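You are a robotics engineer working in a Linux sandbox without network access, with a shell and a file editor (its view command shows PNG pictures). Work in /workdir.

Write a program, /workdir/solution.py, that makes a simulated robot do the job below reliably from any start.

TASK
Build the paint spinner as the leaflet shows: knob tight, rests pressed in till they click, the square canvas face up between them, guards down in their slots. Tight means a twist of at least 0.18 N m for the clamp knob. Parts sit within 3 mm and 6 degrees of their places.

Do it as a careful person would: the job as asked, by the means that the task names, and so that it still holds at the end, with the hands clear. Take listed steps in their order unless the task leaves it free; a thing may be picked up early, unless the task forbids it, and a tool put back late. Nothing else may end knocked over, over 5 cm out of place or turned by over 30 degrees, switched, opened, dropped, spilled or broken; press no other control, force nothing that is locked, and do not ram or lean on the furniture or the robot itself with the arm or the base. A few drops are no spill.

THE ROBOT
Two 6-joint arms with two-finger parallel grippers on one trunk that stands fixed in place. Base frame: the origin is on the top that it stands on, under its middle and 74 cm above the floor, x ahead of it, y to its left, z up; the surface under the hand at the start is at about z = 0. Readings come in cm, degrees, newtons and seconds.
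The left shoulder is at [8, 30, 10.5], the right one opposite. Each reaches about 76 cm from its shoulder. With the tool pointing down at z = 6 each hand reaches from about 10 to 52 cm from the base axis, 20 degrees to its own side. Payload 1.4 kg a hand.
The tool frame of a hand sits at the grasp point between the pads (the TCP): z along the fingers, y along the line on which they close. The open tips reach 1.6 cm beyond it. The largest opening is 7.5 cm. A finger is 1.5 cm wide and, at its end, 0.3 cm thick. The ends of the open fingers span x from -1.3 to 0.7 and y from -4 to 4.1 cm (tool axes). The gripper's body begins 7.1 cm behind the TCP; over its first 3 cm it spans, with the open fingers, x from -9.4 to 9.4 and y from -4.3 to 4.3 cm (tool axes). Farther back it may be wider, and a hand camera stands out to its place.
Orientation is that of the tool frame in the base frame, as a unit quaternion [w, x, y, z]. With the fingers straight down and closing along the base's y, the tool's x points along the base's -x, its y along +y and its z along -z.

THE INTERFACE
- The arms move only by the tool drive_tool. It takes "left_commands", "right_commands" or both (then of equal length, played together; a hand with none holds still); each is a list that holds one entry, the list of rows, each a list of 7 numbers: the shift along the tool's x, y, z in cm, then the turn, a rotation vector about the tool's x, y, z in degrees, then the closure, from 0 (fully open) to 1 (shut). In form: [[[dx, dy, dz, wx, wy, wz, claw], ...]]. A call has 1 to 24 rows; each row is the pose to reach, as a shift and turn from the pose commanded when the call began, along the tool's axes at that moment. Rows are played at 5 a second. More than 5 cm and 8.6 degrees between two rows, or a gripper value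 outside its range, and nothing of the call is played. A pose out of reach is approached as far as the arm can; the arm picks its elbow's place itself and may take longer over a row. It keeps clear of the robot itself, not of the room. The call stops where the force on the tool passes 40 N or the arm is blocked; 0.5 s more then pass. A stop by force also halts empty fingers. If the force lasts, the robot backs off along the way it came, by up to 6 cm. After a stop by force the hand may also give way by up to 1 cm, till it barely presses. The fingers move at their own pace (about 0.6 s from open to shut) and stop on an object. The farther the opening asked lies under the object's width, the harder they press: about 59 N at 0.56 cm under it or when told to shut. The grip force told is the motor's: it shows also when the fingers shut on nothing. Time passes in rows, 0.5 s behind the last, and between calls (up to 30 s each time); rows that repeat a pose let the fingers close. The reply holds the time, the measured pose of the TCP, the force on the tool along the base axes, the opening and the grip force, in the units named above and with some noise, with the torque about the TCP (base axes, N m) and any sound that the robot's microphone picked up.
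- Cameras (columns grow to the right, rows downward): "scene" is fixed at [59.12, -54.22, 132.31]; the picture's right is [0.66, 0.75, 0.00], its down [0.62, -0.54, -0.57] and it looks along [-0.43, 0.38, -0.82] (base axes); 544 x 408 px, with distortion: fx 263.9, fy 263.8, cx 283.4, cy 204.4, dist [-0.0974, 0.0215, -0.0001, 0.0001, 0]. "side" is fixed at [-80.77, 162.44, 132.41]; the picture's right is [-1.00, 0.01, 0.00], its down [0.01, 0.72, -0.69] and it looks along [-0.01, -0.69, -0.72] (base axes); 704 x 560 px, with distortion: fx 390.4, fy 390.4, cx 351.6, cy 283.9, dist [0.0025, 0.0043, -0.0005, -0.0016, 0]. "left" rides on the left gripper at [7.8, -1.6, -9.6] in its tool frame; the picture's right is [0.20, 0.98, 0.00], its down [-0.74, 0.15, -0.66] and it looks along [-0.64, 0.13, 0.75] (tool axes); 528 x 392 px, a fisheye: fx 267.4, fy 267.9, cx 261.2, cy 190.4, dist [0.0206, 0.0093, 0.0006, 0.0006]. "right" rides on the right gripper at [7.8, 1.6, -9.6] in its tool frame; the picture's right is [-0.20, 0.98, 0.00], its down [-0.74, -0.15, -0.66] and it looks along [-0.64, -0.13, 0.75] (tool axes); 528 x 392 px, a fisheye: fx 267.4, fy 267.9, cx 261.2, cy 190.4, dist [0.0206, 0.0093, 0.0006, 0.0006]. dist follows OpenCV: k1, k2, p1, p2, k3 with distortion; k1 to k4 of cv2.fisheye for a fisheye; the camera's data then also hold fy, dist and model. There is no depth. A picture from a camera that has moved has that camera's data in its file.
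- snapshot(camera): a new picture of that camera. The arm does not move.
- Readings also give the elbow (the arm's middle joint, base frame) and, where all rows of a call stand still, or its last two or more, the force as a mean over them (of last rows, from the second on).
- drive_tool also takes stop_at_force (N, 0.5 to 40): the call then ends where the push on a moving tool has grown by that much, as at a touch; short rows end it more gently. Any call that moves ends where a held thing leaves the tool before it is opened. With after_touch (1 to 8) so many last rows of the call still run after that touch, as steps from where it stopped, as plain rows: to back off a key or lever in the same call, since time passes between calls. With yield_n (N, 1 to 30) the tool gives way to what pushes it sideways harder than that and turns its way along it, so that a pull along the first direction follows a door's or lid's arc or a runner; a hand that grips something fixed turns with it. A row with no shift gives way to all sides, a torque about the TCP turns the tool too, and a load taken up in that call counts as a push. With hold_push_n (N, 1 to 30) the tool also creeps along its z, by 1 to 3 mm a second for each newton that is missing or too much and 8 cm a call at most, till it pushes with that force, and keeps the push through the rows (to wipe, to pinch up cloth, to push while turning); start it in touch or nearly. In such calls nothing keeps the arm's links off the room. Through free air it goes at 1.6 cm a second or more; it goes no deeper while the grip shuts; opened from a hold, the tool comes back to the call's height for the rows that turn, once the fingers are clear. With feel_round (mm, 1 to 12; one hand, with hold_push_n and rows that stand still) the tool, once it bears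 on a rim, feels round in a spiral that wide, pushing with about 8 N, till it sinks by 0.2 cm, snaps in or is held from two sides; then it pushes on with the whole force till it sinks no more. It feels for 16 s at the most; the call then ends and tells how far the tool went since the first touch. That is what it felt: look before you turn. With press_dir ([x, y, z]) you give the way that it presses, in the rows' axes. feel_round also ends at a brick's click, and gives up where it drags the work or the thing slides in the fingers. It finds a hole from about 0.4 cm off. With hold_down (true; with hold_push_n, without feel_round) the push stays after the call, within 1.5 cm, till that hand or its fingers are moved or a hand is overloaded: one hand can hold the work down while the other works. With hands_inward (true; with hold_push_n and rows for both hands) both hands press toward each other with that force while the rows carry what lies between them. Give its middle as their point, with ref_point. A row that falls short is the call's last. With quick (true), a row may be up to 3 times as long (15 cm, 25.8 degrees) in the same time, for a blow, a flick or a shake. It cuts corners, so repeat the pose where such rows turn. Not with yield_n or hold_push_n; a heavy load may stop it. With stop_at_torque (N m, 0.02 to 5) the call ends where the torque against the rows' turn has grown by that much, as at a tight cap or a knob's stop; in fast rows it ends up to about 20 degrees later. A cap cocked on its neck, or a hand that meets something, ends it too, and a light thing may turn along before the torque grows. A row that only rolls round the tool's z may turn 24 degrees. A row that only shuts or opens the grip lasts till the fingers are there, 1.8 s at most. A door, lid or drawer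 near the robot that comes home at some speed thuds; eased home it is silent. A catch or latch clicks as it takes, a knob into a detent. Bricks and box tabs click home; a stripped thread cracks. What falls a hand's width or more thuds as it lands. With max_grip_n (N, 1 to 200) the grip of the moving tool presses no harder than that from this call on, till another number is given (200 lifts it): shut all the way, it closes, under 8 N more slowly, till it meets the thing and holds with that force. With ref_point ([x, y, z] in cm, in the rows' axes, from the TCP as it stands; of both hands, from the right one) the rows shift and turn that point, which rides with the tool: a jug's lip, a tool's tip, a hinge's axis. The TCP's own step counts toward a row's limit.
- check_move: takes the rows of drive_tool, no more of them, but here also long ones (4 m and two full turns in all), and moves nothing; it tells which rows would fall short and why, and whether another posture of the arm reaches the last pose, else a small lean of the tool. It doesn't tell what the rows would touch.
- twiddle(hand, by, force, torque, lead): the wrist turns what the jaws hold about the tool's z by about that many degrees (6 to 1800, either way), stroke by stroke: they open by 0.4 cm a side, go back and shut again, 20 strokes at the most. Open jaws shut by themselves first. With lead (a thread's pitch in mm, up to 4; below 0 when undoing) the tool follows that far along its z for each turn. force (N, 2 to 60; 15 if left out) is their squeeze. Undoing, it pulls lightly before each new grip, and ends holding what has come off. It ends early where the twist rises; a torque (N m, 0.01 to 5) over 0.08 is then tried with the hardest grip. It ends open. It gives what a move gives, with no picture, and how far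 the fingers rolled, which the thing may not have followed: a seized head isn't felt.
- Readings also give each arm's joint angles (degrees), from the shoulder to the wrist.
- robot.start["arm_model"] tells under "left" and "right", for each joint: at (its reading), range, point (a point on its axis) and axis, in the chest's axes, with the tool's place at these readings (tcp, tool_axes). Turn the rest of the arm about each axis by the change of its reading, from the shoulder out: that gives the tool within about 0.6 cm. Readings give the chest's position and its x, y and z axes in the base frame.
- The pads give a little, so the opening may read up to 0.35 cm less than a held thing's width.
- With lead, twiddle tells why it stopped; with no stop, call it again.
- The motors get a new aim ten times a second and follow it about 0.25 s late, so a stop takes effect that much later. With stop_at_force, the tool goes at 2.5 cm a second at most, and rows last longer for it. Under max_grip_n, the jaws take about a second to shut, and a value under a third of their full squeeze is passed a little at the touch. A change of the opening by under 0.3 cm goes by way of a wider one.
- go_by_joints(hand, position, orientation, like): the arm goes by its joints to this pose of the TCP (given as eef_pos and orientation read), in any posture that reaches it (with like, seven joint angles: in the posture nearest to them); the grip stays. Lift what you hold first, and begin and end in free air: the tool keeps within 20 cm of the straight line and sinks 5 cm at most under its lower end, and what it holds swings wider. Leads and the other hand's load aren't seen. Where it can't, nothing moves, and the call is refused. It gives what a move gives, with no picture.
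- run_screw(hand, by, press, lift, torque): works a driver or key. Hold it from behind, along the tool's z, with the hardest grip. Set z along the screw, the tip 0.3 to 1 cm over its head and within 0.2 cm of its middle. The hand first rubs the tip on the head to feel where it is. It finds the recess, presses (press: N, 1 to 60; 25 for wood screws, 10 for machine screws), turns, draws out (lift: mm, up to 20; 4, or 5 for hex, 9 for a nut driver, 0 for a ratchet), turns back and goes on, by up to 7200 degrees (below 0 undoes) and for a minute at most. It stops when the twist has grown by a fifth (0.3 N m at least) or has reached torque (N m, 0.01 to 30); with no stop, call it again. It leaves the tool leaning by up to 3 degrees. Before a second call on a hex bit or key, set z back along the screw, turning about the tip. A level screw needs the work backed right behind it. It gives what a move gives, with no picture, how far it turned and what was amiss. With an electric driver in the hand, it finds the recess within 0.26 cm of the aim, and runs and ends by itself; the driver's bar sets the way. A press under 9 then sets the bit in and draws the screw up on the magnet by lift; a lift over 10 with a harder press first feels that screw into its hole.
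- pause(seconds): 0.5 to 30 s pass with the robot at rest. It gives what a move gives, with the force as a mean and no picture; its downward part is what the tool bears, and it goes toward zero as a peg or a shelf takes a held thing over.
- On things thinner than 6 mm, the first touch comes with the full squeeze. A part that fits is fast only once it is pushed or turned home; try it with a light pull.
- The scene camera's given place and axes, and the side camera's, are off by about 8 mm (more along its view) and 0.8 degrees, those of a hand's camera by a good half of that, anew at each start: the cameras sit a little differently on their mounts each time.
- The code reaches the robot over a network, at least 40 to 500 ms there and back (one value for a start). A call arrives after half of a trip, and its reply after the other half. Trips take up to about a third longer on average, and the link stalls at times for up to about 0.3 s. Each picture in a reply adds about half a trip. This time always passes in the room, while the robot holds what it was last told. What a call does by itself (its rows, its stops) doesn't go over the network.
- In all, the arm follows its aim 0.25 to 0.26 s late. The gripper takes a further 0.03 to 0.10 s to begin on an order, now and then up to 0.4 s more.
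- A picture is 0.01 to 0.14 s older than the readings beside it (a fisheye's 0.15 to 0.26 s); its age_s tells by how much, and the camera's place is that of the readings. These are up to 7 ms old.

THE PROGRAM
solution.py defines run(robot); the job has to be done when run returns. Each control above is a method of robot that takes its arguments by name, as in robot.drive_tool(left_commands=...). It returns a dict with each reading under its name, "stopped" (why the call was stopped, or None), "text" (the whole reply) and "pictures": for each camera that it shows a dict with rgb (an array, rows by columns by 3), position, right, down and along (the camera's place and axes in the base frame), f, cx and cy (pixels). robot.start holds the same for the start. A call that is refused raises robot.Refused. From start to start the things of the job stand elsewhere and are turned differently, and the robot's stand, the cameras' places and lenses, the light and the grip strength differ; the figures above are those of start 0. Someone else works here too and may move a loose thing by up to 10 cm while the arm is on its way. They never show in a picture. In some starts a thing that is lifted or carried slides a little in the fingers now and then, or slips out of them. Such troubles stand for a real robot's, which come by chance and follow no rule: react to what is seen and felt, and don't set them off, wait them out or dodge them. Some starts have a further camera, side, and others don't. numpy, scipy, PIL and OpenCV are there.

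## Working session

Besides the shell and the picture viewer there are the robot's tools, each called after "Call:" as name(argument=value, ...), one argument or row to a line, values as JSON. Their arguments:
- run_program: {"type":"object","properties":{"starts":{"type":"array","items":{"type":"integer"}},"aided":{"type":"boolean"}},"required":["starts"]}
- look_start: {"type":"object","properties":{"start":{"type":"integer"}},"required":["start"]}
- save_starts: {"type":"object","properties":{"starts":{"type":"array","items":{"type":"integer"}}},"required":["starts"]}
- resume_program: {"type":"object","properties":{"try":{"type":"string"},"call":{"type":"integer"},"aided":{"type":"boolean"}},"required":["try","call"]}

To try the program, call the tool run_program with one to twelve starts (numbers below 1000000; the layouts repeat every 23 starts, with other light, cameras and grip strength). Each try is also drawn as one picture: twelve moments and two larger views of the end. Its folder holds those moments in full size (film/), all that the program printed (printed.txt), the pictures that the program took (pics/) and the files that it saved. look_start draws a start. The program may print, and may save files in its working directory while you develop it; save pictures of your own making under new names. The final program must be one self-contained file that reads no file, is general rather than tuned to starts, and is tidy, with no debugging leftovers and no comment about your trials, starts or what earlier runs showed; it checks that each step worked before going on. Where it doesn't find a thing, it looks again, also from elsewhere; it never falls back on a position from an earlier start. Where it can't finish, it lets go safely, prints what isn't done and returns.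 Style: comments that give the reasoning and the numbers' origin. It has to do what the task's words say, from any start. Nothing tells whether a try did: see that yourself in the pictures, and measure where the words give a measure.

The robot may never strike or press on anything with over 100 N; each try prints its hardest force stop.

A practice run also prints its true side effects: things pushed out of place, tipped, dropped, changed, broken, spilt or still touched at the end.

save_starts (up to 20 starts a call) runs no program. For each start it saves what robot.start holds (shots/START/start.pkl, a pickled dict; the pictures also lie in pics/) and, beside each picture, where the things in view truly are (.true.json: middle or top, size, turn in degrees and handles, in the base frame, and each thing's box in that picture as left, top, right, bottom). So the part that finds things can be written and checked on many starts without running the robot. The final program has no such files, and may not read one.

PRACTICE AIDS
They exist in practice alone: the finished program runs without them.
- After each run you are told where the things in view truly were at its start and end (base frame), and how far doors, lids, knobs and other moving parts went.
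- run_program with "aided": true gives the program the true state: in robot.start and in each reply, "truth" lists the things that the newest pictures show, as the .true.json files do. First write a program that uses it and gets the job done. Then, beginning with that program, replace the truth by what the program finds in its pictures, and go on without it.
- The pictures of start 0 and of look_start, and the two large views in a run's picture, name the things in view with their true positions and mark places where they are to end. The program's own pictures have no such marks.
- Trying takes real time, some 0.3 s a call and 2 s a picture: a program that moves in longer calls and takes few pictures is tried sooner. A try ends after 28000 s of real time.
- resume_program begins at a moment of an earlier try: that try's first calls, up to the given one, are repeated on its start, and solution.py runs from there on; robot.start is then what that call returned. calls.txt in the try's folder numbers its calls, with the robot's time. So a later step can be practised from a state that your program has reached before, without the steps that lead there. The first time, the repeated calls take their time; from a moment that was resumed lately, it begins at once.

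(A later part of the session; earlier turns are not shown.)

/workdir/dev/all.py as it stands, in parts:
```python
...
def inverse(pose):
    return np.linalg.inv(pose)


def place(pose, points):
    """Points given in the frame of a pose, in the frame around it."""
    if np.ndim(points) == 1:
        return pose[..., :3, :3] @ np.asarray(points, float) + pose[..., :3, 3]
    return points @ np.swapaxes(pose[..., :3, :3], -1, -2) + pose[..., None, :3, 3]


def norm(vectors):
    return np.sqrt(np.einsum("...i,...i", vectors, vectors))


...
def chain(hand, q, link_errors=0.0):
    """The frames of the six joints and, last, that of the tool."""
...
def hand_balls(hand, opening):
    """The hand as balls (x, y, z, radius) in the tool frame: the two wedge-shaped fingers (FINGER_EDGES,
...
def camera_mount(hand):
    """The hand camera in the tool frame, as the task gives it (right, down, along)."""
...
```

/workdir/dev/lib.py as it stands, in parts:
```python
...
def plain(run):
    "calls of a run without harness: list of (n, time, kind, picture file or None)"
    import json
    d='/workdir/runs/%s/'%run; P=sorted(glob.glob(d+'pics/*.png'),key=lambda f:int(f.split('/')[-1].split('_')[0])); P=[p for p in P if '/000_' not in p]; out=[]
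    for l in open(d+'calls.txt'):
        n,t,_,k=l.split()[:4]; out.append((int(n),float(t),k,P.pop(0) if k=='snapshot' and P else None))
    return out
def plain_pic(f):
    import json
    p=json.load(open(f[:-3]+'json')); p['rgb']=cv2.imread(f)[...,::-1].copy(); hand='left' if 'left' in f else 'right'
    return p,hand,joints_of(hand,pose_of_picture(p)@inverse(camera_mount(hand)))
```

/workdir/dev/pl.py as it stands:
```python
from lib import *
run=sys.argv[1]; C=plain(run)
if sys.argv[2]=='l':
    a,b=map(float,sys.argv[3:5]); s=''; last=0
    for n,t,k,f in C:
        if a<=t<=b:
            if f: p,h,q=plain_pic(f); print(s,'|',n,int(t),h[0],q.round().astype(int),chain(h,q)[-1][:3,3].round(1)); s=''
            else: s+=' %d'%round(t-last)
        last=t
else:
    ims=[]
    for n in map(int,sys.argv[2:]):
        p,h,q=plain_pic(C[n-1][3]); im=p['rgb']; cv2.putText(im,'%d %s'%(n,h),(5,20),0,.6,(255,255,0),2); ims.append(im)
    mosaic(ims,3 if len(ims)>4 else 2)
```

```bash
cd /workdir/dev; python3 pl.py 033_start1010 l 420 2200 | awk -F'|' '{print $2}' | grep ' l ' | python3 -c "
import sys,re
for l in sys.stdin:
    v=[float(x) for x in l.split('[')[2].strip().strip(']').split()]
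    if v[1]>10: print(l.strip())
"; python3 pl.py 033_start1010 l 410 560 | cut -c1-150 | head -40; python3 pl.py 033_start1010 64 75 162 165 168 171; cat src/50_bench.py
```

```text
209 482 l [ 16   6 106  78  26 -71] [32.7 26.3 13.3]
211 485 l [ 10  15 109  82  37 -46] [29.3 21.3 11.7]
213 489 l [ 20  20  88  73  36 -51] [41.3 29.6 14.6]
215 492 l [ 20   5 122  78  47 -35] [26.7 22.6 13.1]
217 495 l [  6   6  83  59  25 -74] [46.1 23.1 25.5]
219 499 l [ -1  44  43  80  42 -63] [52.2 15.3 19.2]
221 503 l [-14   9 117  84  33 -35] [19.1 15.3 11.7]
223 510 l [ 17  47  50  80 -18 -76] [50.7 44.4  7.3]
226 518 l [ 17  31  78  55  14 108] [52.7 44.2  7.4]
228 521 l [ 17  31  78  55  14 108] [52.8 44.1  7.5]
231 535 l [ 20  17 118 -11   4 -20] [52.8 44.2  5.8]
236 546 l [ 11  27  64  58  -4 -74] [55.7 36.6 18. ]
238 550 l [ 23  30  68  77  15 -84] [47.6 38.4 13.9]
240 553 l [ 20  39  61  72 -11 -66] [48.7 45.1  7.8]
243 560 l [15 39 60 60 10 51] [54.2 43.3  9.4]
245 563 l [22 28 77 46 19 83] [53.9 47.6 11.8]
247 568 l [13 44 52 72  9 76] [53.6 42.9  8.6]
250 577 l [  10   15  132  -22  -34 -115] [51.7 44.1  6.8]
252 579 l [  10   15  132  -23  -35 -114] [51.7 44.3  7. ]
254 586 l [ 16  31  75  49 -18 -72] [53.5 45.2  9. ]
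256 590 l [  38   54   53   79   39 -107] [52.3 49.1  7.2]
258 595 l [ 35  28 115 -20  32 -76] [53.7 48.4  6.3]
286 664 l [ 26 -12 124  85  31 -64] [23.6 25.4 14.7]
288 667 l [ 25   0 107  78  32 -56] [32.1 29.1 16.1]
290 670 l [  2  14  85  83  36 -82] [39.  17.9 20.2]
292 674 l [ -5  -1 111  82  40 -40] [24.5 15.4 17. ]
294 678 l [ 19  17 109  75  44 -65] [34.8 24.4 11.6]
296 681 l [ 18   3 103  49  32 -78] [44.3 29.6 18. ]
301 693 l [ -6  11  86  80  21 -70] [36.2 16.9 17.9]
370 838 l [-10  -9 147  39  34 -99] [24.1 13.7  3.8]
372 841 l [ -16   -5  150   27   33 -105] [24.  11.6  1.4]
549 1247 l [ 25 -26  90  80   0   0] [24.5 38.7 28.2]
594 1337 l [ 26 -25  91  80   0   0] [24.7 38.9 27.9]
641 1443 l [ 25 -25  90  80   0   0] [24.6 38.6 28. ]
685 1536 l [ 25 -25  90  80   0   0] [24.7 38.6 27.9]
734 1643 l [ 25 -25  90  80   0   0] [24.6 38.8 28. ]
883 1963 l [-65 -25 152  -8 -65 -21] [30.  13.  13.1]
886 1968 l [-55 -19 153 -20 -57 -17] [33.8 13.2 11.8]
931 2064 l [-22 -30 145   2  38  41] [32.5 10.3 15.9]
934 2068 l [-22 -30 145   2  38  41] [32.4 10.3 15.9]
941 2079 l [-22 -30 145   2  38  41] [32.4 10.3 15.9]
944 2082 l [-22 -30 145   2  38  41] [32.4 10.3 15.9]
951 2093 l [-22 -30 145   2  38  41] [32.4 10.4 15.9]
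 7 2 | 179 413 r [ 69 -13 130  67 -33 -72] [  7.1 -11.8   6.9]
 5 2 | 182 420 r [ 75 -27 137  63  17  64] [ 11.3 -14.4   6.9]
 4 | 184 424 r [ 56  -5 122  66   2 109] [16.9 -7.5  6.9]
 4 4 | 187 433 r [ -1   6 106  66 -41  79] [ 35.7 -16.3  16.1]
 4 | 189 437 r [-45  22  82  65 -36  86] [ 43.8 -49.3  17.2]
 4 | 191 441 r [-74  -6 105  76 -36  82] [ 25.8 -50.9  20.8]
 3 | 193 445 r [-97 -12 111  50 -30 109] [ 14.1 -64.   22. ]
 5 | 195 450 r [-22   7 100  71 -32  93] [ 39.8 -30.2  16.1]
 4 | 197 454 r [ 22  -3 120  69 -39  82] [21.7 -8.8 13.6]
 4 | 199 458 r [ 28  14  86  54  -2 113] [43.8 -4.1 17.1]
 5 1 | 202 464 r [-94 -26 122  65 -15  91] [ 13.1 -53.2  16.5]
 4 | 204 469 r [-37  25  64  72  -1  99] [ 45.2 -54.1  18.4]
 5 | 206 473 r [ 17  17  80  84 -24 103] [36.7 -9.2 17.8]
 4 5 | 209 482 l [ 16   6 106  78  26 -71] [32.7 26.3 13.3]
 3 | 211 485 l [ 10  15 109  82  37 -46] [29.3 21.3 11.7]
 3 | 213 489 l [ 20  20  88  73  36 -51] [41.3 29.6 14.6]
 3 | 215 492 l [ 20   5 122  78  47 -35] [26.7 22.6 13.1]
 3 | 217 495 l [  6   6  83  59  25 -74] [46.1 23.1 25.5]
 3 | 219 499 l [ -1  44  43  80  42 -63] [52.2 15.3 19.2]
 4 | 221 503 l [-14   9 117  84  33 -35] [19.1 15.3 11.7]
 7 | 223 510 l [ 17  47  50  80 -18 -76] [50.7 44.4  7.3]
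 5 3 | 226 518 l [ 17  31  78  55  14 108] [52.7 44.2  7.4]
 2 | 228 521 l [ 17  31  78  55  14 108] [52.8 44.1  7.5]
 12 2 | 231 535 l [ 20  17 118 -11   4 -20] [52.8 44.2  5.8]
 1 2 3 4 | 236 546 l [ 11  27  64  58  -4 -74] [55.7 36.6 18. ]
 3 | 238 550 l [ 23  30  68  77  15 -84] [47.6 38.4 13.9]
 4 | 240 553 l [ 20  39  61  72 -11 -66] [48.7 45.1  7.8]
# ------------------------------------------------------------ looking round

# How far (degrees) a hand's camera may tilt from its readings.
UNCALIBRATED = np.arange(-9, 10, 3)


class Thing:
    """One part, and how well its pictures fitted."""
    numbers = itertools.count(100)

    def __init__(self, kind, pose, score):
        self.kind, self.pose, self.score = kind, pose, score
        self.name = f"{kind.name} {next(self.numbers)}"
        self.is_sure = self.is_built_in = False
        self.bad_grasps, self.tried = [], []

    @property
    def middle(self):
        return place(self.pose, self.kind.middle)


class Bench:
    """What is known of the bench, its walls and the things on it, and how to learn more."""

    def __init__(self, robot):
        self.robot = robot
        # Until the bench has been looked over, all that is lower than the guards counts as
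        # taken, and the walls as standing just beyond where the hands start.
        self.solids = {
            "bench": Solid.spanning([-200, -200, -50], [200, 200, 0]),
            "unseen": Solid.spanning([14, -200, 0], [200, 200, 14.5]),
            "foot of mast": MAST[0], "mast": MAST[1],
            "leaflets": Solid.spanning([53, -200, 0], [200, 200, 200])}
        self.left, self.right = self.arms = [Arm(robot, hand, self.solids) for hand in SIDE]
        self.left.other, self.right.other = self.right, self.left
        self.set_wall(self.right.tool()[1, 3] - 9)
        self.views, self.base, self.fingers = [], None, {}
        self.things, self.mistaken, self.base_as_seen = [], [], []
        self.sightings = {arm: [] for arm in self.arms}
        self.rng = np.random.default_rng(1)

    def set_wall(self, y):
        self.wall_y = y
        self.solids["side wall"] = Solid.spanning([-200, -300, 0], [200, y, 200])
        # An idle arm is folded up over its own shoulder and turned aside, as far as the wall allows.
        for arm, swing in zip(self.arms, (25, -np.clip(1.8 * (self.right.foot[1] - y - 14), 0, 45))):
            arm.parked = np.array([swing, -25, 90, 80, 0, 0.0])

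    def look(self, arm):
        self.views.append(arm.look())
        return self.views[-1]

    def raise_hands(self):
        """Straight up first, since a hand may start between two guards. The wrist's stop
        allows that height only with the tool leaning outward."""
        for arm in self.arms:
            tool = arm.tool()
            toward = heading(tool[:3, 3] - arm.foot)
            arm.straight(shift([*tool[:2, 3], 21]) @ hand_down(heading(-tool[:3, 0]), 24, toward), 1.5)
            arm.park(0)

    def measure_hand(self, arm):
        for lean in (0, -25, 25):
            if lean:
                arm.travel(arm.parked + [0, 0, 0, -15, 0, lean])
            self.fingers[arm] = measure_fingers(self.look(arm))
            if self.fingers[arm]:
                arm.errors[MOUNT_ERROR] = self.fingers[arm][0]
                return
        raise Trouble(f"the {arm.hand} camera does not show its fingers")

    def viewpoints(self, arm):
        """Random postures that are well clear of everything and look down, with their cameras."""
        q = self.rng.uniform([-100, -35, 25, 35, -50, -114], [100, 55, 125, 86, 50, 114], (5000, 6))
        cameras = arm.tool(q) @ arm.mount()
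        good = place(cameras, [0, -0.4, 0.9])[:, 2] - cameras[:, 2, 3] < -0.65
        q, cameras = q[good], cameras[good]
        good = (arm.clearance(q, 0.5) > 2.5) & (arm.tool(q)[:, 2, 3] > 11)
        return q[good], cameras[good]

    @staticmethod
    def sharpness(view, cameras, points):
        """Pixels to the cm on level ground, in the foreshortened direction; 0 where not shown."""
        sight = cameras[..., None, :3, 3] - points
        return view.shows(points, cameras) * view.focal[0] * sight[..., 2] / norm(sight) ** 2

    def look_over(self, arm, points, wanted):
        """Takes the picture that best covers `points`, each weighed by `wanted`."""
        q, cameras = self.viewpoints(arm)
        sharp = self.sharpness(self.narrow_view[arm], cameras, points)
        gain = np.clip((sharp - 4) / 3, 0, 1) @ wanted / (1 + np.abs(q - arm.q).max(1) / 300)
        with contextlib.suppress(OutOfReach):
            arm.travel(q[gain.argmax()], 0.5, 2)
        return self.look(arm)

    def find_base(self, arm):
        points = grid([32, 38, 44], np.arange(-34, 10, 4), [TRAY_Z])
        wanted = np.ones(len(points))
        for _ in range(8):
            view = self.look_over(arm, points, wanted)
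            guess = guess_base(view, UNCALIBRATED)
            sighting = guess is not None and sight_base(view, guess, (3, 5), 9)
            if sighting:
                self.sightings[arm].append(sighting)
                return flattened(view.pose @ sighting.seen)
            wanted[view.shows(points)] *= 0.4
        raise Trouble("the spinner base is not to be seen")

    def calibrate_arm(self, arm):
        """Looks at the base from seven postures, as unlike each other as can be."""
        is_known, sightings = self.base is not None, self.sightings[arm]
        if not is_known:
            self.base = self.find_base(arm)
        taken, sighting = [arm.q], True
        for _ in range(14):
            with contextlib.suppress(OutOfReach, ValueError):
                q, cameras = self.camera_postures(arm, self.base[:3, 3], 28, 52, width=0.6, count=40000)
                sharp = self.sharpness(self.narrow_view[arm], cameras, place(self.base, MARK_POINTS))
                good = (sharp - 3).clip(0, 3).sum(1)
                q = q[good >= min(0.85 * good.max(), *np.sort(good)[-25 if sighting else -6:])]
                unlike = norm((q[:, None] - taken) * [2, 1, 1, 1.5, 1.5, 0.7]).min(1)
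                taken.append(q[(unlike - 0.15 * np.abs(q - arm.q).max(1)).argmax()])
                arm.travel(taken[-1], 0.5, 3)
            view = self.look(arm)
            guess = self.base if len(sightings) >= 3 else guess_base(view, UNCALIBRATED)
            sighting = guess is not None and sight_base(view, guess, (3, 5), 8)
            if sighting:
                sightings.append(sighting)
                self.base = calibrate(arm, self.fingers[arm], sightings, self.base, is_known)
            if len(sightings) == 7:
                break
        if len(sightings) < 4:
            raise Trouble(f"the {arm.hand} camera does not make out the base")
        for view in self.views:
            view.update_pose()
        arm.colour_cast = measure_colour_cast([s.view for s in sightings], self.base)

    def get_ready(self):
        self.raise_hands()
        self.narrow_view = {}
        for arm in (self.right, self.left):
            self.measure_hand(arm)
            self.narrow_view[arm] = View(self.robot.start["pictures"][arm.hand], arm, arm.q)
            self.narrow_view[arm].clear = self.narrow_view[arm].clear_of_hand(0.5)

    # The room

    def find_wall(self):
        """The side wall is no nearer than the bench's wood has been seen to go."""
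        ys = np.arange(self.wall_y + 8, -130, -1.0)
        wood = plan_of(self.views, "wood", np.arange(0, 55.0), ys, 0)[0]
        is_bench = ndimage.maximum_filter1d((wood > 0.6).sum(0) >= 10, 3, origin=-1)
        self.set_wall(min(self.wall_y, ys[is_bench.argmin()] + 1.5))

    def find_leaflets(self):
        """Leaflets lean back by about 30 degrees wherever the far side of the bench shows no wood.
        Their feet are in one line, where the wood gives way to paper, 18 cm before the wall."""
        xs, ys = np.arange(44, 66, 0.5), np.arange(self.wall_y, 90, 1.0)
        wood, seen = plan_of(self.views, "wood", xs, ys, 0, self.screens())
        paper = plan_of(self.views, "white", xs, ys, 0, self.screens())[0]
        is_bare = ~ndimage.binary_opening((wood[xs > 58] > 0.5).mean(0) < 0.4, np.ones(10))
        evidence = ((wood - paper) * seen)[:, ~is_bare].sum(1)
        foot = min(xs[np.cumsum(evidence + 1).argmax()], 58)
        del self.solids["leaflets"]
        self.solids["back wall"] = Solid.spanning([foot + 17, -200, 0], [200, 200, 200])
        for number, (run,) in enumerate(ndimage.find_objects(ndimage.label(~is_bare)[0])):
            self.solids[f"leaflet {number}"] = Solid.spanning(
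                [0, ys[run][0] - 2, -1], [25, ys[run][-1] + 2, 32], shift([foot - 0.5, 0, 0]) @ turn(1, 25))

    def add_base(self):
        solids = self.solids
        solids["tray"] = Solid.spanning([-BASE_HALF, -BASE_HALF, 0], [BASE_HALF, BASE_HALF, TRAY_Z], self.base)
        solids["seat"] = Solid(self.base @ shift(UP), [1.5, 1.5, SEAT_Z - 1.15], True)
        solids["pin"] = Solid(self.base @ shift(PIN_TOP / 2 * UP), [0.5, 0.5, PIN_TOP / 2], True)
        for side in range(4):
            frame = self.base @ turn(2, 90 * side)
            solids[f"rim {side}"] = Solid.spanning([11, -BASE_HALF, 0], [BASE_HALF, BASE_HALF, 2.7], frame)
            solids[f"post {side}"] = Solid.spanning(
                [POST_INNER, POST_INNER, 0], [BASE_HALF, BASE_HALF, POST_TOP], frame)

    def move_base(self, base):
        """The base has been shifted, and with it all that is built onto it."""
        note('BASE MOVED', untwist(inverse(self.base) @ base))
        base = flattened(base)
        for thing in [thing for thing in self.things if thing.is_built_in]:
            self.put(thing, base @ inverse(self.base) @ thing.pose)
        self.base, self.base_as_seen = base, []
        self.add_base()

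    def track_base(self, eye, seen):
        """One fit of the base's outline may be 1 cm off, so it counts as moved only by the middle one of three,
        from three places. That is good to 3 mm and half a degree."""
        self.base_as_seen = [other for other in self.base_as_seen if norm(other[0] - eye) > 4][-2:] + [(eye, seen)]
        move = np.median([untwist(inverse(self.base) @ pose) for _, pose in self.base_as_seen], 0)
        if len(self.base_as_seen) == 3 and (norm(move[:2]) > 0.6 or abs(move[5]) > 0.8):
            self.move_base(self.base @ twist(move))

    def screens(self, but="nothing"):
        """The solids that are large enough to hide a part from a camera."""
        cross = [thing.name for thing in self.built(BLACK_ARM, ORANGE_ARM) if " arm" not in but]
        names = ("guard", "canvas", "stand", "post", "rim", "hub", "mast", *cross)
        return [solid for name, solid in self.solids.items() if name.startswith(names) and not name.startswith(but)]

    def cover(self, arm, count, near=None):
        """Takes pictures of the bench, or of the part of it `near` some places, till all of it has been seen twice."""
        for _ in range(count):
            points = grid(np.arange(4 if near is None else -2, 60, 3), np.arange(self.wall_y - 5, 42, 3), [0.5])
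            times = np.zeros(len(points))
            for view in self.views:
                is_hidden = np.any([solid.hides(view.eye, points) for solid in self.screens()], 0)
                times += ramp(self.sharpness(view, view.pose, points), 4, 7) * np.where(is_hidden, 0.25, 1)
            wanted = np.clip(2 - times, 0, 2) ** 2 * (norm(points - arm.foot) < norm(points - arm.other.foot) + 8)
            if near is not None:
                wanted *= cdist(points[:, :2], near[:, :2]).min(1) < 13
            if wanted.sum() < (40 if near is None else 8):
                break
            arm.other.park()
            self.look_over(arm, points, wanted)
            self.find_wall()

    def survey(self):
        self.get_ready()
        for arm in (self.right, self.left):
            arm.other.park()
            self.calibrate_arm(arm)
            self.add_base()
            self.find_wall()
            self.cover(arm, 10 if arm is self.right else 7)
        self.take_stock()

    def take_stock(self):
        self.recognise_all()
        self.find_leaflets()
        # What else lies about, such as another kit's parts, is flat and is only to be flown over.
        del self.solids["unseen"]
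        self.solids["clutter"] = Solid.spanning([-200, -200, -50], [200, 200, 2.2])

    def recognise_all(self):
        for kind in KINDS:
            self.recognise(kind)
            for guard in [guard for guard in self.loose(GUARD) if not guard.is_sure][:1]:
                self.inspect(guard)
        self.add_supports()

    def add_supports(self):
        """The guards' stand and the canvas's block are mostly hidden, but go with what they carry."""
        guards = self.loose(GUARD)
        if len(guards) == GUARD.count or guards and "stand" not in self.solids:
            middle = np.mean([guard.middle for guard in guards], 0)
            self.solids["stand"] = Solid(upright([*middle[:2], 2], heading(guards[0].pose[:3, 0])), [6.3, 7.7, 2])
        for canvas in self.loose(CANVAS):
            self.solids["pedestal"] = Solid(shift([*canvas.middle[:2], 1.6]), [3.1, 3.1, 1.6], True)

    # The parts

    def loose(self, kind):
        return [thing for thing in self.things if thing.kind is kind and not thing.is_built_in]

    def built(self, *kinds):
        return [thing for kind in kinds for thing in self.things if thing.kind is kind and thing.is_built_in]

    def put(self, thing, pose):
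        """Notes where a thing is; with None, that it is no longer there."""
        for name in [name for name in self.solids if name.startswith(thing.name)]:
            del self.solids[name]
        self.things = [other for other in self.things if other is not thing]
        if pose is not None:
            kind, thing.pose = thing.kind, pose
            self.things.append(thing)
            # A guard has round corners and play along its slot, so a finger may brush past its end.
            half = kind.size / 2 - [0.6 * (kind is GUARD and thing.is_built_in), 0, 0]
            self.solids[thing.name] = Solid(pose @ shift(kind.middle), half, kind.is_round)
            for radius, low, high in kind.pins:
                self.solids[f"{thing.name} {low}"] = Solid(
                    pose @ shift((low + high) / 2 * UP), [radius, radius, (high - low) / 2], True)

    def ground_under(self, point):
        """The height of what a small part over this point would stand on."""
        supports = [solid for name, solid in self.solids.items()
                    if name.startswith(("board", "tray")) or " arm" in name]
        return max([0] + [round(2 * solid.half[2], 1) for solid in supports
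                          if solid.distance(np.r_[point[:2], 0.6]) < 0])

    def grounds_near(self, pose):
        """The same for a place that is known to 7 mm: at an edge there are two answers."""
        return {self.ground_under(point) for point in around(pose, 0.7)[:, :3, 3]}

    def best_fit(self, kind, pose, views, reaches):
        """Fits a part standing upright. A round one that fits badly so is tried leaning and lying too."""
        screens, fits = self.screens(kind.name), []
        levels = kind.levels if len(kind.levels) == 1 else {0, self.ground_under(pose[:3, 3]) or 1.2}
        for level, start in itertools.product(sorted(levels), along(pose, 1.2, 3) if kind.turns == 2 else [pose]):
            start = shift((level - pose[2, 3]) * UP) @ start
            fitted, score = fit_part(kind, start, views, [1, 1, 0.02, 0.05, 0.05, 5], reaches, screens)
            hovers = kind.is_round and all(abs(level - ground) > 0.5 for ground in self.grounds_near(fitted))
            fits.append((fitted, score - 0.15 * hovers - 0.05 * (level == 1.2 and not kind.is_round)))
        pose, score = max(fits, key=lambda fit: fit[1])
        if kind.is_round and 0.08 < score < 0.8:
            # Outside the tray, a part that is over something may lean on it.
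            level = self.ground_under(pose[:3, 3])
            ground = np.r_[pose[:2, 3], level if level == TRAY_Z else 0.3 * pose[2, 3]]
            ways = grid([42, 90, 125, 180], range(0, 360, 45))[:12 if kind.reversible else 25]
            for start in kind.resting(ground, ways[:, 1], ways[:, 0]):
                fit = fit_part(close_up(kind), start, views, [0.7, 0.7, 0.7, 20, 20, 1], reaches, screens)
                if fit[1] > score + 0.06 and place(fit[0], kind.middle)[2] > kind.middle[2] - 0.2:
                    fits.append(fit)
        pose, score = max(fits, key=lambda fit: fit[1])
        return kind.turned_over(pose) if kind.reversible and tilt(pose) > 90 else pose, score

    def views_of(self, kind, pose):
        """The pictures at hand that would show a part at this pose, best first."""
        face = place(pose, kind.pieces[0].mean(0) * UP)
        views = [view for view in self.views if view.shows(face)
                 and not any(solid.hides(view.eye, face) for solid in self.screens(kind.name))]
        corners = place(pose, kind.pieces[0])
        return sorted(views, key=lambda view: norm(view.eye - face) / (0.2 + view.shows(corners).mean()))

    def solids_like(self, kind):
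        return [self.solids[thing.name] for thing in self.things if thing.kind.tint == kind.tint]

    def recognise(self, kind, least=0.35):
        """Picks the missing parts of a kind out of the pictures at hand, if they score at `least` so much."""
        missing = kind.count - sum(thing.kind is kind for thing in self.things)
        if not missing:
            return
        taken = self.solids_like(kind) + [Solid(shift(point), [1.2, 1.2, 1], True)
                                          for other, point in self.mistaken if other is kind]
        found = []
        for pose in likely_places(kind, self.views, (-9, self.wall_y - 2), (66, 46),
                                  missing + (9 if kind is SPACER else 3), self.screens(kind.name), taken):
            found.append(Thing(kind, *self.best_fit(kind, pose, self.views_of(kind, pose)[:5], (5, 3, 2))))
            if sum(thing.score > 0.8 for thing in found) >= missing:
                break
        for thing in sorted(found, key=lambda thing: -thing.score):
            is_new = all(norm(thing.middle - other.middle) > 1.5 for other in self.things if other.kind is kind)
            if missing and is_new and thing.score > least:
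                is_at_edge = kind.is_round and len(self.grounds_near(thing.pose)) > 1
                thing.is_sure = thing.score > 0.78 and tilt(thing.pose) < 5 and not is_at_edge and kind is not GUARD
                self.put(thing, thing.pose)
                missing -= 1
        note(kind.name, *['%.2f%s' % (t.score, '*' * (t in self.things)) for t in found])

    def camera_postures(self, arm, point, near, far, other_q=None, width=0.45, count=9000):
        """Random free postures, with their cameras, that have `point` above the fingers in the picture
        or, with a larger `width`, beside them."""
        draw = self.rng.uniform
        tools = hand_down(draw(-180, 180, count), draw(0, 75, count), draw(-180, 180, count))
        cameras = tools @ arm.mount()
        across = draw(-width, width, count)
        in_picture = unit(np.c_[across, draw(-0.45, -0.3 + ramp(abs(across), 0.45, 1.3)), np.ones(count)])
        rays = (cameras[:, :3, :3] @ in_picture[..., None])[..., 0]
        tools[:, :3, 3] = point - rays * draw(near, far, (count, 1)) - cameras[:, :3, 3]
        q = arm.joints_for(tools)
        # Turned farther back than sideways, the arm may be shut in by the other one.
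        q = q[(room_in_joints(q) > 3) & (np.abs(q[:, 0]) < 105) & (q[:, 2] > STRAIGHT)][:900]
        if len(q):
            q = q[arm.clearance(q, 0.5, other_q=other_q) > 2.5]
        return q, arm.tool(q) @ arm.mount()

    def would_show(self, arm, cameras, points, screens):
        """For each of a hand's camera poses, which of the points it would show."""
        is_hidden = np.any([screen.hides(cameras[:, None, :3, 3], points) for screen in screens], 0)
        return self.narrow_view[arm].shows(points, cameras) & ~is_hidden

    def look_closely(self, thing, count):
        """Close pictures of a thing from unlike sides. From straight above, the ceiling light would glare on it."""
        kind, views = thing.kind, []
        arm = min(self.arms, key=lambda arm: norm(thing.middle - arm.foot) + 15 * SIDE[arm.hand])
        near, far = 12.5 + 0.75 * kind.size[0], 28 + 0.6 * kind.size[0]
        q, cameras = self.camera_postures(arm, thing.middle, near, far, arm.other.parked)
        sights = cameras[:, :3, 3] - thing.middle
        shown = self.would_show(arm, cameras, place(thing.pose, kind.balls()[:, :3]), self.screens(kind.name))
        cost = norm(sights) / 5 + np.abs(unit(sights)[:, 2] - 0.75) * 6 - 10 * shown.mean(1)
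        for _ in range(count if len(q) else 0):
            best = (cost + np.abs(q - arm.q).max(1) / 150).argmin()
            cost += 3 * (unit(sights) @ unit(sights[best])).clip(0) ** 2
            with contextlib.suppress(OutOfReach):
                arm.travel(q[best], 0.5, 3)
                views.append(self.look(arm))
        return views

    def inspect(self, thing, is_last_resort=False):
        """Three close pictures settle what a thing is and how it lies."""
        kind, views = thing.kind, self.look_closely(thing, 3)
        if kind is GUARD:
            return self.measure_guards(thing, views)
        self.put(thing, None)
        middle, reach, reaches = thing.middle[:2], 4 + kind.size[0] / 2, (12, 8, 5, 3, 2)
        fits = [self.best_fit(kind, upright([*middle, 0], heading(thing.pose[:3, 0])), views, reaches)]
        if fits[0][1] < 0.7:
            fits += [self.best_fit(kind, start, views, reaches) for start in likely_places(
                kind, views, middle - reach, middle + reach, 1, self.screens(kind.name), self.solids_like(kind))]
        pose, thing.score = max(fits, key=lambda fit: fit[1])
        # Yellow parts have look-alikes: each other, and brass nuts of other kits. A bearing shows no red from its side.
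        thing.is_sure = thing.score > {"yellow": 0.56, "red": 0.33 if is_last_resort else 0.5}.get(kind.tint, 0.42)
        self.put(thing, pose if thing.is_sure else None)
        if not thing.is_sure:
            self.mistaken.append((kind, thing.middle))
        note('inspect', thing.name, thing.score, place(pose, kind.middle), tilt(pose))

    def measure_guards(self, first, views):
        """Close pictures of one guard show its neighbours too. Their upright ends tell where they are lengthwise."""
        self.recognise(GUARD)
        for guard in [guard for guard in self.loose(GUARD) if norm(guard.middle - first.middle) < 14]:
            pose, score = best_of(GUARD_FACE, along(guard.pose, 0.9, 4), views, [1, 0.3, 0.05, 1.5, 0.5, 2],
                                  self.screens(guard.name))
            note('measure', guard.name, score, untwist(inverse(guard.pose) @ pose))
            guard.is_sure = score > 0.3 or guard is first and guard.score > 0.75
            self.put(guard, pose if score > 0.3 else guard.pose)
        if not first.is_sure:
            self.put(first, None)

    def look_again(self, near=None):
        """Takes stock anew, of the whole bench or `near` some places. Older pictures no longer count."""
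        self.views, self.mistaken = [], []
        for arm in (self.right, self.left):
            self.cover(arm, 10 if near is None else 4, near)
        # Parts that lean are hard to make out from afar, so they are not given up for that.
        for thing in [thing for thing in self.things if not thing.is_built_in and tilt(thing.pose) < 8]:
            views, screens = self.views_of(thing.kind, thing.pose)[:4], self.screens(thing.kind.name)
            if len(views) > 1 and norm(views[1].eye - thing.middle) < 40:
                if fit_part(thing.kind, thing.pose, views, [0.2, 0.2, 0.05, 0.1, 0.1, 1], (3, 2), screens)[1] < 0.4:
                    self.put(thing, None)
        self.recognise_all()

    def find(self, kind):
        """A loose part of this kind whose place is sure. One that is missing is looked for in the
        pictures at hand, then twice more all over the bench."""
        for search in range(7):
            for thing in sorted(self.loose(kind), key=lambda thing: (not thing.is_sure, -thing.score)):
                if not thing.is_sure:
                    self.inspect(thing, search > 2)
                if thing.is_sure:
                    return thing
            if search in (2, 4):
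                self.look_again()
            else:
                self.recognise(kind, 0.15)
        raise Trouble(f"no {kind.name} is to be seen")
```

View /workdir/dev/a.png

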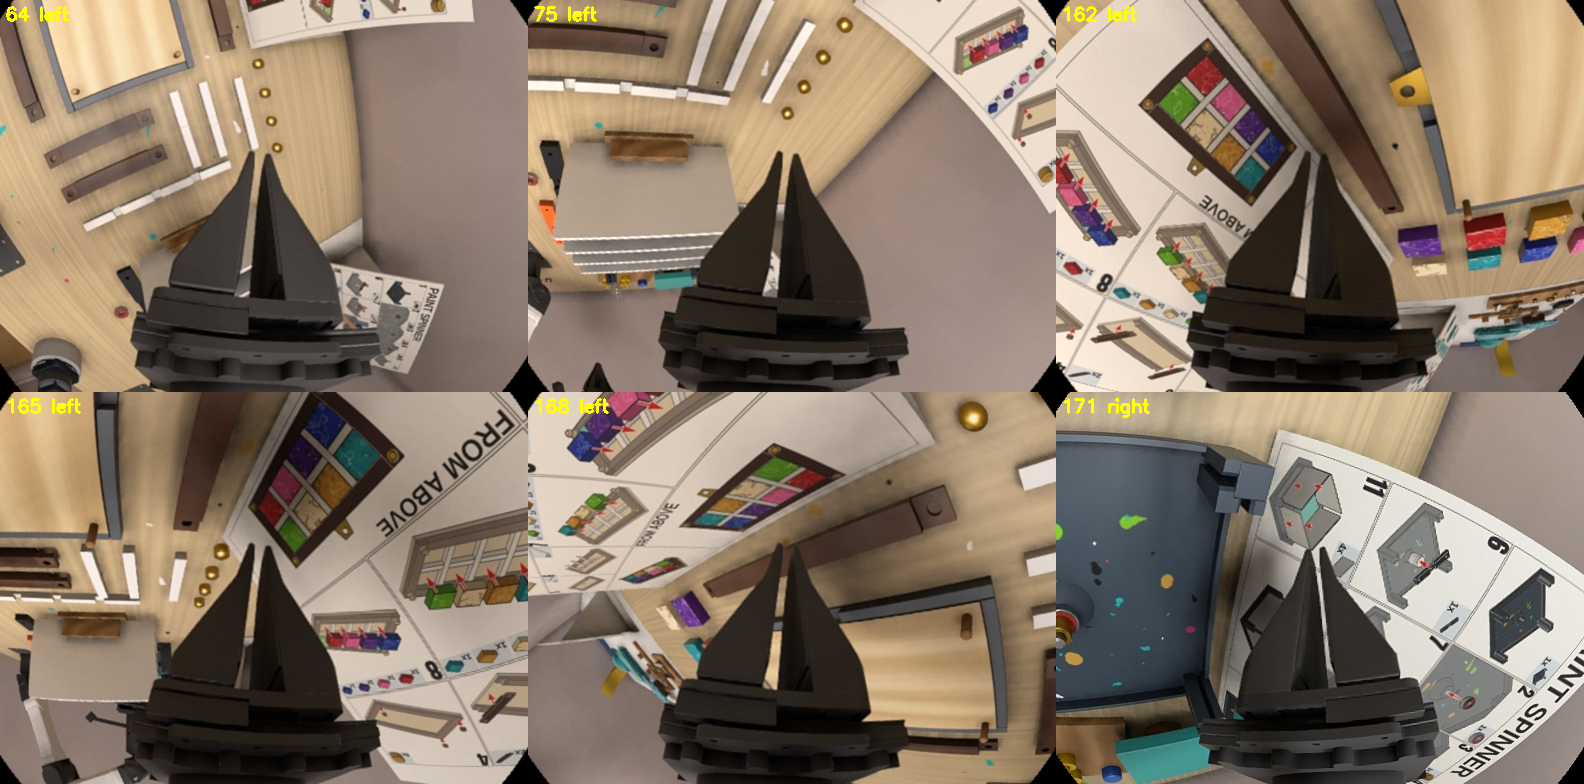

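```bash
cd /workdir/dev; python3 pl.py 033_start1010 l 590 900 | cut -c1-110 ; python3 pl.py 033_start1010 217 296 301 370 372 549
```

```text
 4 | 256 590 l [  38   54   53   79   39 -107] [52.3 49.1  7.2]
 5 | 258 595 l [ 35  28 115 -20  32 -76] [53.7 48.4  6.3]
 4 5 | 261 604 r [ -3   6 108  82 -44  42] [ 28.4 -17.6  16.7]
 5 | 263 609 r [-51  -5 112  43 -31  86] [ 37.1 -48.9  18.7]
 4 | 265 614 r [ -2  19  87  84 -40  80] [ 38.3 -17.   17.4]
 5 3 | 268 622 r [-36   3 118  84  26 -65] [ 13.3 -48.9  11.6]
 4 | 270 626 r [ 10   7  89  58  31 -76] [ 45.4 -35.2  22.5]
 4 | 272 630 r [-18   6 102  76  40 -99] [ 29.9 -52.3  17.8]
 5 1 | 275 636 r [ 52  39  47  58  41 -92] [50.   2.5 24.4]
 5 1 | 278 643 r [-23  42  45  80  27 -99] [ 46.9 -59.5  17.7]
 5 | 280 648 r [ 67   4  93  81  33 -59] [28.  -9.9 20.6]
 4 | 282 652 r [  14    7  109   69   47 -100] [ 38.  -37.5  15.7]
 5 2 5 | 286 664 l [ 26 -12 124  85  31 -64] [23.6 25.4 14.7]
 3 | 288 667 l [ 25   0 107  78  32 -56] [32.1 29.1 16.1]
 3 | 290 670 l [  2  14  85  83  36 -82] [39.  17.9 20.2]
 3 | 292 674 l [ -5  -1 111  82  40 -40] [24.5 15.4 17. ]
 4 | 294 678 l [ 19  17 109  75  44 -65] [34.8 24.4 11.6]
 3 | 296 681 l [ 18   3 103  49  32 -78] [44.3 29.6 18. ]
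 5 1 | 299 688 l [ -45    9   86   86    8 -108] [23.9  2.5 17. ]
 5 | 301 693 l [ -6  11  86  80  21 -70] [36.2 16.9 17.9]
 6 | 303 700 r [-95 -18 134  45   2 -29] [  1.5 -52.4   6.3]
 5 2 | 306 707 r [-90 -16 131  67  21 102] [  4.1 -49.5   6.5]
 2 | 308 709 r [-95  -6 120  66  17 109] [  2.7 -55.3   7.8]
 5 1 | 311 716 r [-96  -5 127  53  -2   0] [  4.4 -51.6   4.7]
 3 | 313 719 r [-95  -2 130  46  -2  -1] [  4.5 -52.1   2.1]
 2 2 5 2 5 3 | 320 737 r [17 22 84 68 -1  6] [ 39.3 -19.    9.6]
 | 321 738 l [-68  -1 123  -1 -15  20] [27.4 -7.7 13. ]
 2 2 2 | 325 744 r [17 23 88 64 -1  6] [ 39.5 -19.    7.5]
 | 326 744 l [-68  -1 123  -1 -15  20] [27.4 -7.7 13. ]
 2 2 | 329 749 r [17 23 90 62 -2  6] [ 39.5 -18.9   6.6]
 | 330 749 l [-68   0 123  -1 -16  20] [27.4 -7.7 12.9]
 2 1 1 2 | 335 756 r [17 21 86 67 -2  6] [ 39.1 -19.    9.3]
 | 336 756 l [-68   0 123  -1 -16  20] [27.3 -7.7 12.9]
 5 1 | 339 763 r [-50  23  91  66  -1 -75] [ 26.3 -59.9   6.2]
 3 2 2 2 | 344 772 r [-50  24  96  60  -1 -75] [ 26.3 -59.8   3.2]
 2 | 346 774 r [-50  24  95  60  -1 -75] [ 26.3 -59.9   3.7]
 2 2 5 2 5 | 352 791 r [19 27 74 79 -1 -7] [ 39.  -19.2  11.2]
 | 353 791 l [-70  -2 120   7 -27 -81] [ 25.2 -11.   16.2]
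 2 | 355 794 r [18 26 79 74 -2 -7] [ 39.1 -19.2   9.4]
 | 356 794 l [-70  -2 120   7 -27 -81] [ 25.2 -11.   16.2]
 2 2 | 359 799 r [18 23 86 67 -1 -7] [ 39.  -19.4   8.5]
 | 360 799 l [-70  -2 119   7 -27 -81] [ 25.2 -11.   16.3]
 3 1 1 2 | 365 807 r [18 22 85 69 -1 -7] [ 38.7 -19.5   9.3]
 | 366 808 l [-70  -2 119   7 -27 -81] [ 25.2 -11.   16.3]
 17 12 2 | 370 838 l [-10  -9 147  39  34 -99] [24.1 13.7  3.8]
 3 | 372 841 l [ -16   -5  150   27   33 -105] [24.  11.6  1.4]
 2 2 3 3 1 1 2 5 1 | 382 862 r [ 69   5 102  50   9  56] [18.   4.7 12.2]
 4 3 | 385 869 r [75 45 33 86 15 88] [19.3 18.2 15.9]
 5 4 | 388 878 r [  68   -2  107   64  -10 -107] [19.2 -0.5 12.3]
 11 | 390 889 r [ 72  53  44  77  -3 -14] [20.6 14.   5.1]
 3 | 392 892 r [ 72  54  49  72  -4 -14] [20.7 14.2  2.4]
```

View /workdir/dev/a.png

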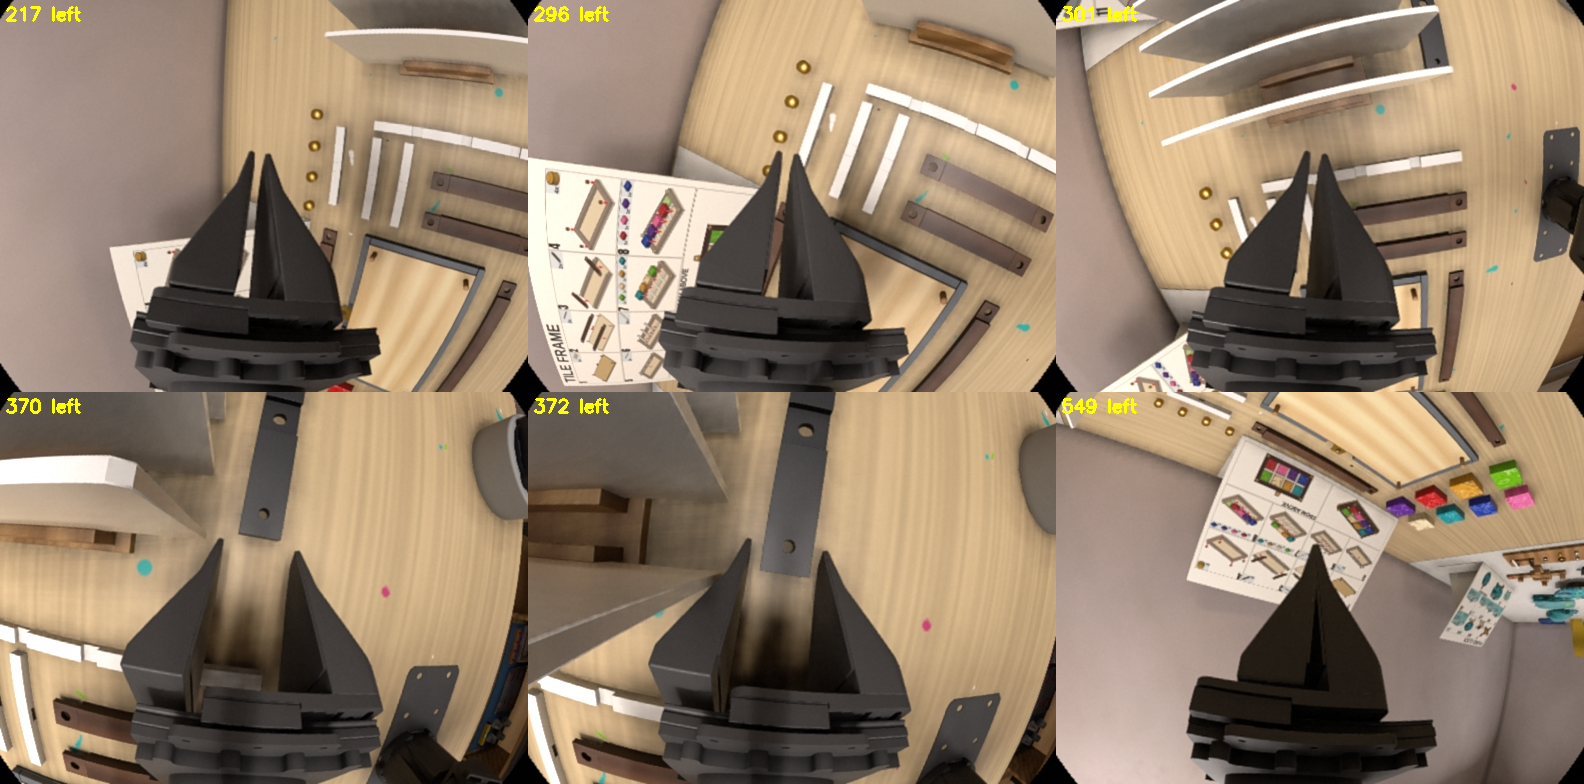

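```bash
cd /workdir/dev; python3 pl.py 033_start1010 385 390 931 951; cat > /tmp/q.py <<'E'
from lib import *
for n in (370,372):
    p,h,q=plain_pic(plain('033_start1010')[n-1][3])
    T=chain(h,q)[-1]; b=hand_balls(h,4.0); P=place(T,b[:,:3]); low=P[:,2]-b[:,3]
    print(T[:3,2]); 
    for i in np.argsort(low)[:40:3]: print(b[i].round(1),P[i].round(1),low[i].round(1))
E
PYTHONPATH=.:$PYTHONPATH python3 /tmp/q.py
```

```text
[-0.05 -0.56 -0.83]
[-0.6 -2.2  1.4  0.2] [26.2 13.3  2.2] 2.1
[-1.1  2.2  0.7  0.2] [21.8 14.4  2.7] 2.4
[-8.5 -3.3 -6.   1.3] [27.8 24.   3.9] 2.6
[0.4 2.2 1.4 0.2] [21.8 12.7  2.9] 2.7
[-8.5  3.3 -6.   1.3] [21.3 24.3  4.1] 2.9
[ 0.3 -2.2  0.7  0.2] [26.3 13.   3.3] 3.1
[0.3 2.2 0.7 0.2] [21.8 13.2  3.5] 3.3
[-1.8 -2.4 -1.2  0.4] [26.6 15.8  3.7] 3.3
[-7.  -3.3 -6.   1.3] [27.7 22.7  4.8] 3.5
[ 0.3 -2.3 -0.2  0.3] [26.4 13.5  4. ] 3.7
[-0.8 -2.4 -1.2  0.4] [26.5 15.   4.3] 3.9
[-0.8  2.4 -1.2  0.4] [21.7 15.2  4.4] 4.0
[-1.2 -2.7 -2.4  0.7] [26.9 16.   5. ] 4.4
[-3.7 -3.2 -4.9  1.2] [27.6 19.4  5.7] 4.5
[-0.05 -0.56 -0.83]
[-0.6 -2.2  1.4  0.2] [26.1 11.2 -0.2] -0.3
[-1.1  2.2  0.7  0.2] [21.8 12.3  0.2] -0.0
[-1.9  2.3 -0.2  0.3] [21.8 13.4  0.5] 0.2
[-0.4 -2.2  0.7  0.2] [26.2 11.5  0.5] 0.3
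[-2.7 -2.4 -1.2  0.4] [26.6 14.4  0.8] 0.4
[ 0.3 -2.2  0.7  0.2] [26.2 10.8  0.9] 0.7
[0.3 2.2 0.7 0.2] [21.7 11.1  1. ] 0.8
[-1.8 -2.4 -1.2  0.4] [26.5 13.6  1.3] 0.9
[-7.  -3.3 -6.   1.3] [27.8 20.6  2.4] 1.2
[-2.4 -2.7 -2.4  0.7] [26.9 14.8  2. ] 1.3
[ 0.3  2.3 -0.2  0.3] [21.7 11.7  1.7] 1.4
[-0.8  2.4 -1.2  0.4] [21.7 13.1  2. ] 1.6
[-1.2 -2.7 -2.4  0.7] [26.8 13.8  2.6] 2.0
[-1.2  2.7 -2.4  0.7] [21.5 14.1  2.7] 2.1
```

View /workdir/dev/a.png

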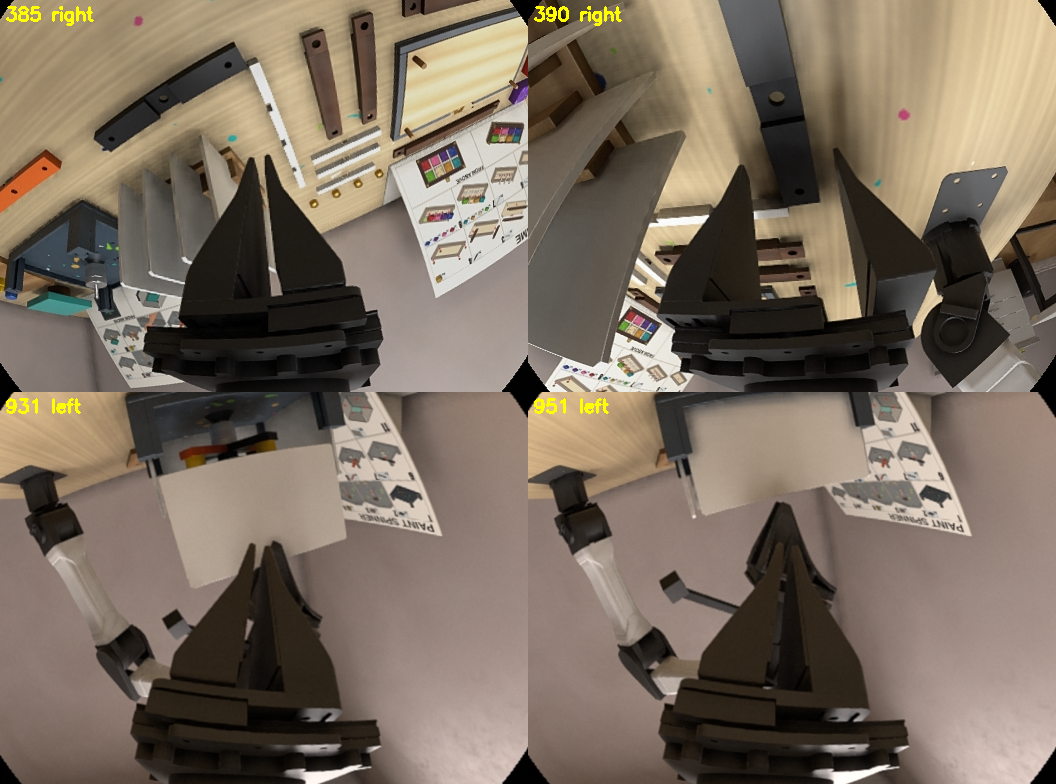

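```bash
cd /workdir/dev; python3 pl.py 033_start1010 l 892 1010 | cut -c1-110 | head -30; cat > /tmp/q.py <<'E'
from lib import *
C=plain('033_start1010'); out=[]
for n,t,k,f in C:
    if f and n>385:
        p,h,q=plain_pic(f); cam=chain(h,q)[-1]@camera_mount(h)
        d=place(inverse(cam),np.array([33,25,1.0])); a=np.degrees(np.arctan2(d[:2],d[2]))
        if abs(a[0])<50 and -38<a[1]<25 and d[2]>0: out.append((n,int(t),h[0],a.round().tolist(),round(norm(d))))
print(out)
E
PYTHONPATH=.:$PYTHONPATH python3 /tmp/q.py
```

```text
 3 | 392 892 r [ 72  54  49  72  -4 -14] [20.7 14.2  2.4]
 2 2 5 2 5 3 | 399 911 r [11 26 69 80  3 45] [ 42.3 -20.5  13.5]
 | 400 911 l [-36  10  94  36  35 113] [41.3 -3.5 19.5]
 3 | 402 914 r [10 30 68 81 -1 44] [ 42.4 -20.6  11.6]
 | 403 915 l [-36  10  94  36  35 113] [41.3 -3.5 19.5]
 2 2 | 406 919 r [10 31 70 79  0 44] [ 42.4 -20.5  10.3]
 | 407 920 l [-36  10  94  36  35 113] [41.3 -3.5 19.5]
 3 1 1 2 | 412 927 r [10 31 67 82  0 45] [ 42.2 -20.3  11.4]
 | 413 928 l [-36  10  94  36  35 113] [41.3 -3.5 19.5]
 5 2 5 2 | 418 942 r [ 60   1 121  53  -4 -20] [18.3 -9.1  4.6]
 3 | 420 945 r [ 61   3 125  46  -4 -19] [18.1 -8.8  2.1]
 2 2 5 2 5 3 | 427 965 r [ 22  26  70  78  -5 -33] [ 40.8 -16.8  12.9]
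 | 428 965 l [-65   5 116  10 -11  86] [31.9 -8.2 14.4]
 3 2 2 2 | 433 973 r [ 22  26  75  75  -5 -33] [ 40.6 -17.   11.2]
 | 434 974 l [-65   5 116  10 -11  86] [31.9 -8.2 14.4]
 2 2 | 437 978 r [ 22  27  76  73  -5 -33] [ 40.8 -17.    9.8]
 | 438 978 l [-65   5 116  10 -11  86] [31.9 -8.2 14.4]
[(390, 889, 'r', [-20.0, 14.0], 28), (392, 892, 'r', [-21.0, 20.0], 26), (427, 965, 'r', [42.0, 7.0], 53), (433, 973, 'r', [43.0, 10.0], 52), (437, 978, 'r', [44.0, 12.0], 52), (457, 1019, 'r', [45.0, 14.0], 51), (463, 1027, 'r', [43.0, 11.0], 52), (543, 1231, 'r', [26.0, 20.0], 57), (829, 1834, 'r', [34.0, 9.0], 75)]
```

```bash
cd /workdir/dev; python3 pl.py 033_start1010 390 392 427 543; python3 - <<'E'
import cv2
a=cv2.imread('a.png'); cv2.imwrite('a.png',cv2.resize(a,None,fx=1.5,fy=1.5,interpolation=cv2.INTER_CUBIC))
E
ls ../runs/033_start1010/film
```

```text
00_0s.png
01_55s.png
02_111s.png
03_163s.png
04_304s.png
05_469s.png
06_738s.png
07_966s.png
08_1195s.png
09_1399s.png
10_1736s.png
11_2102s.png
```

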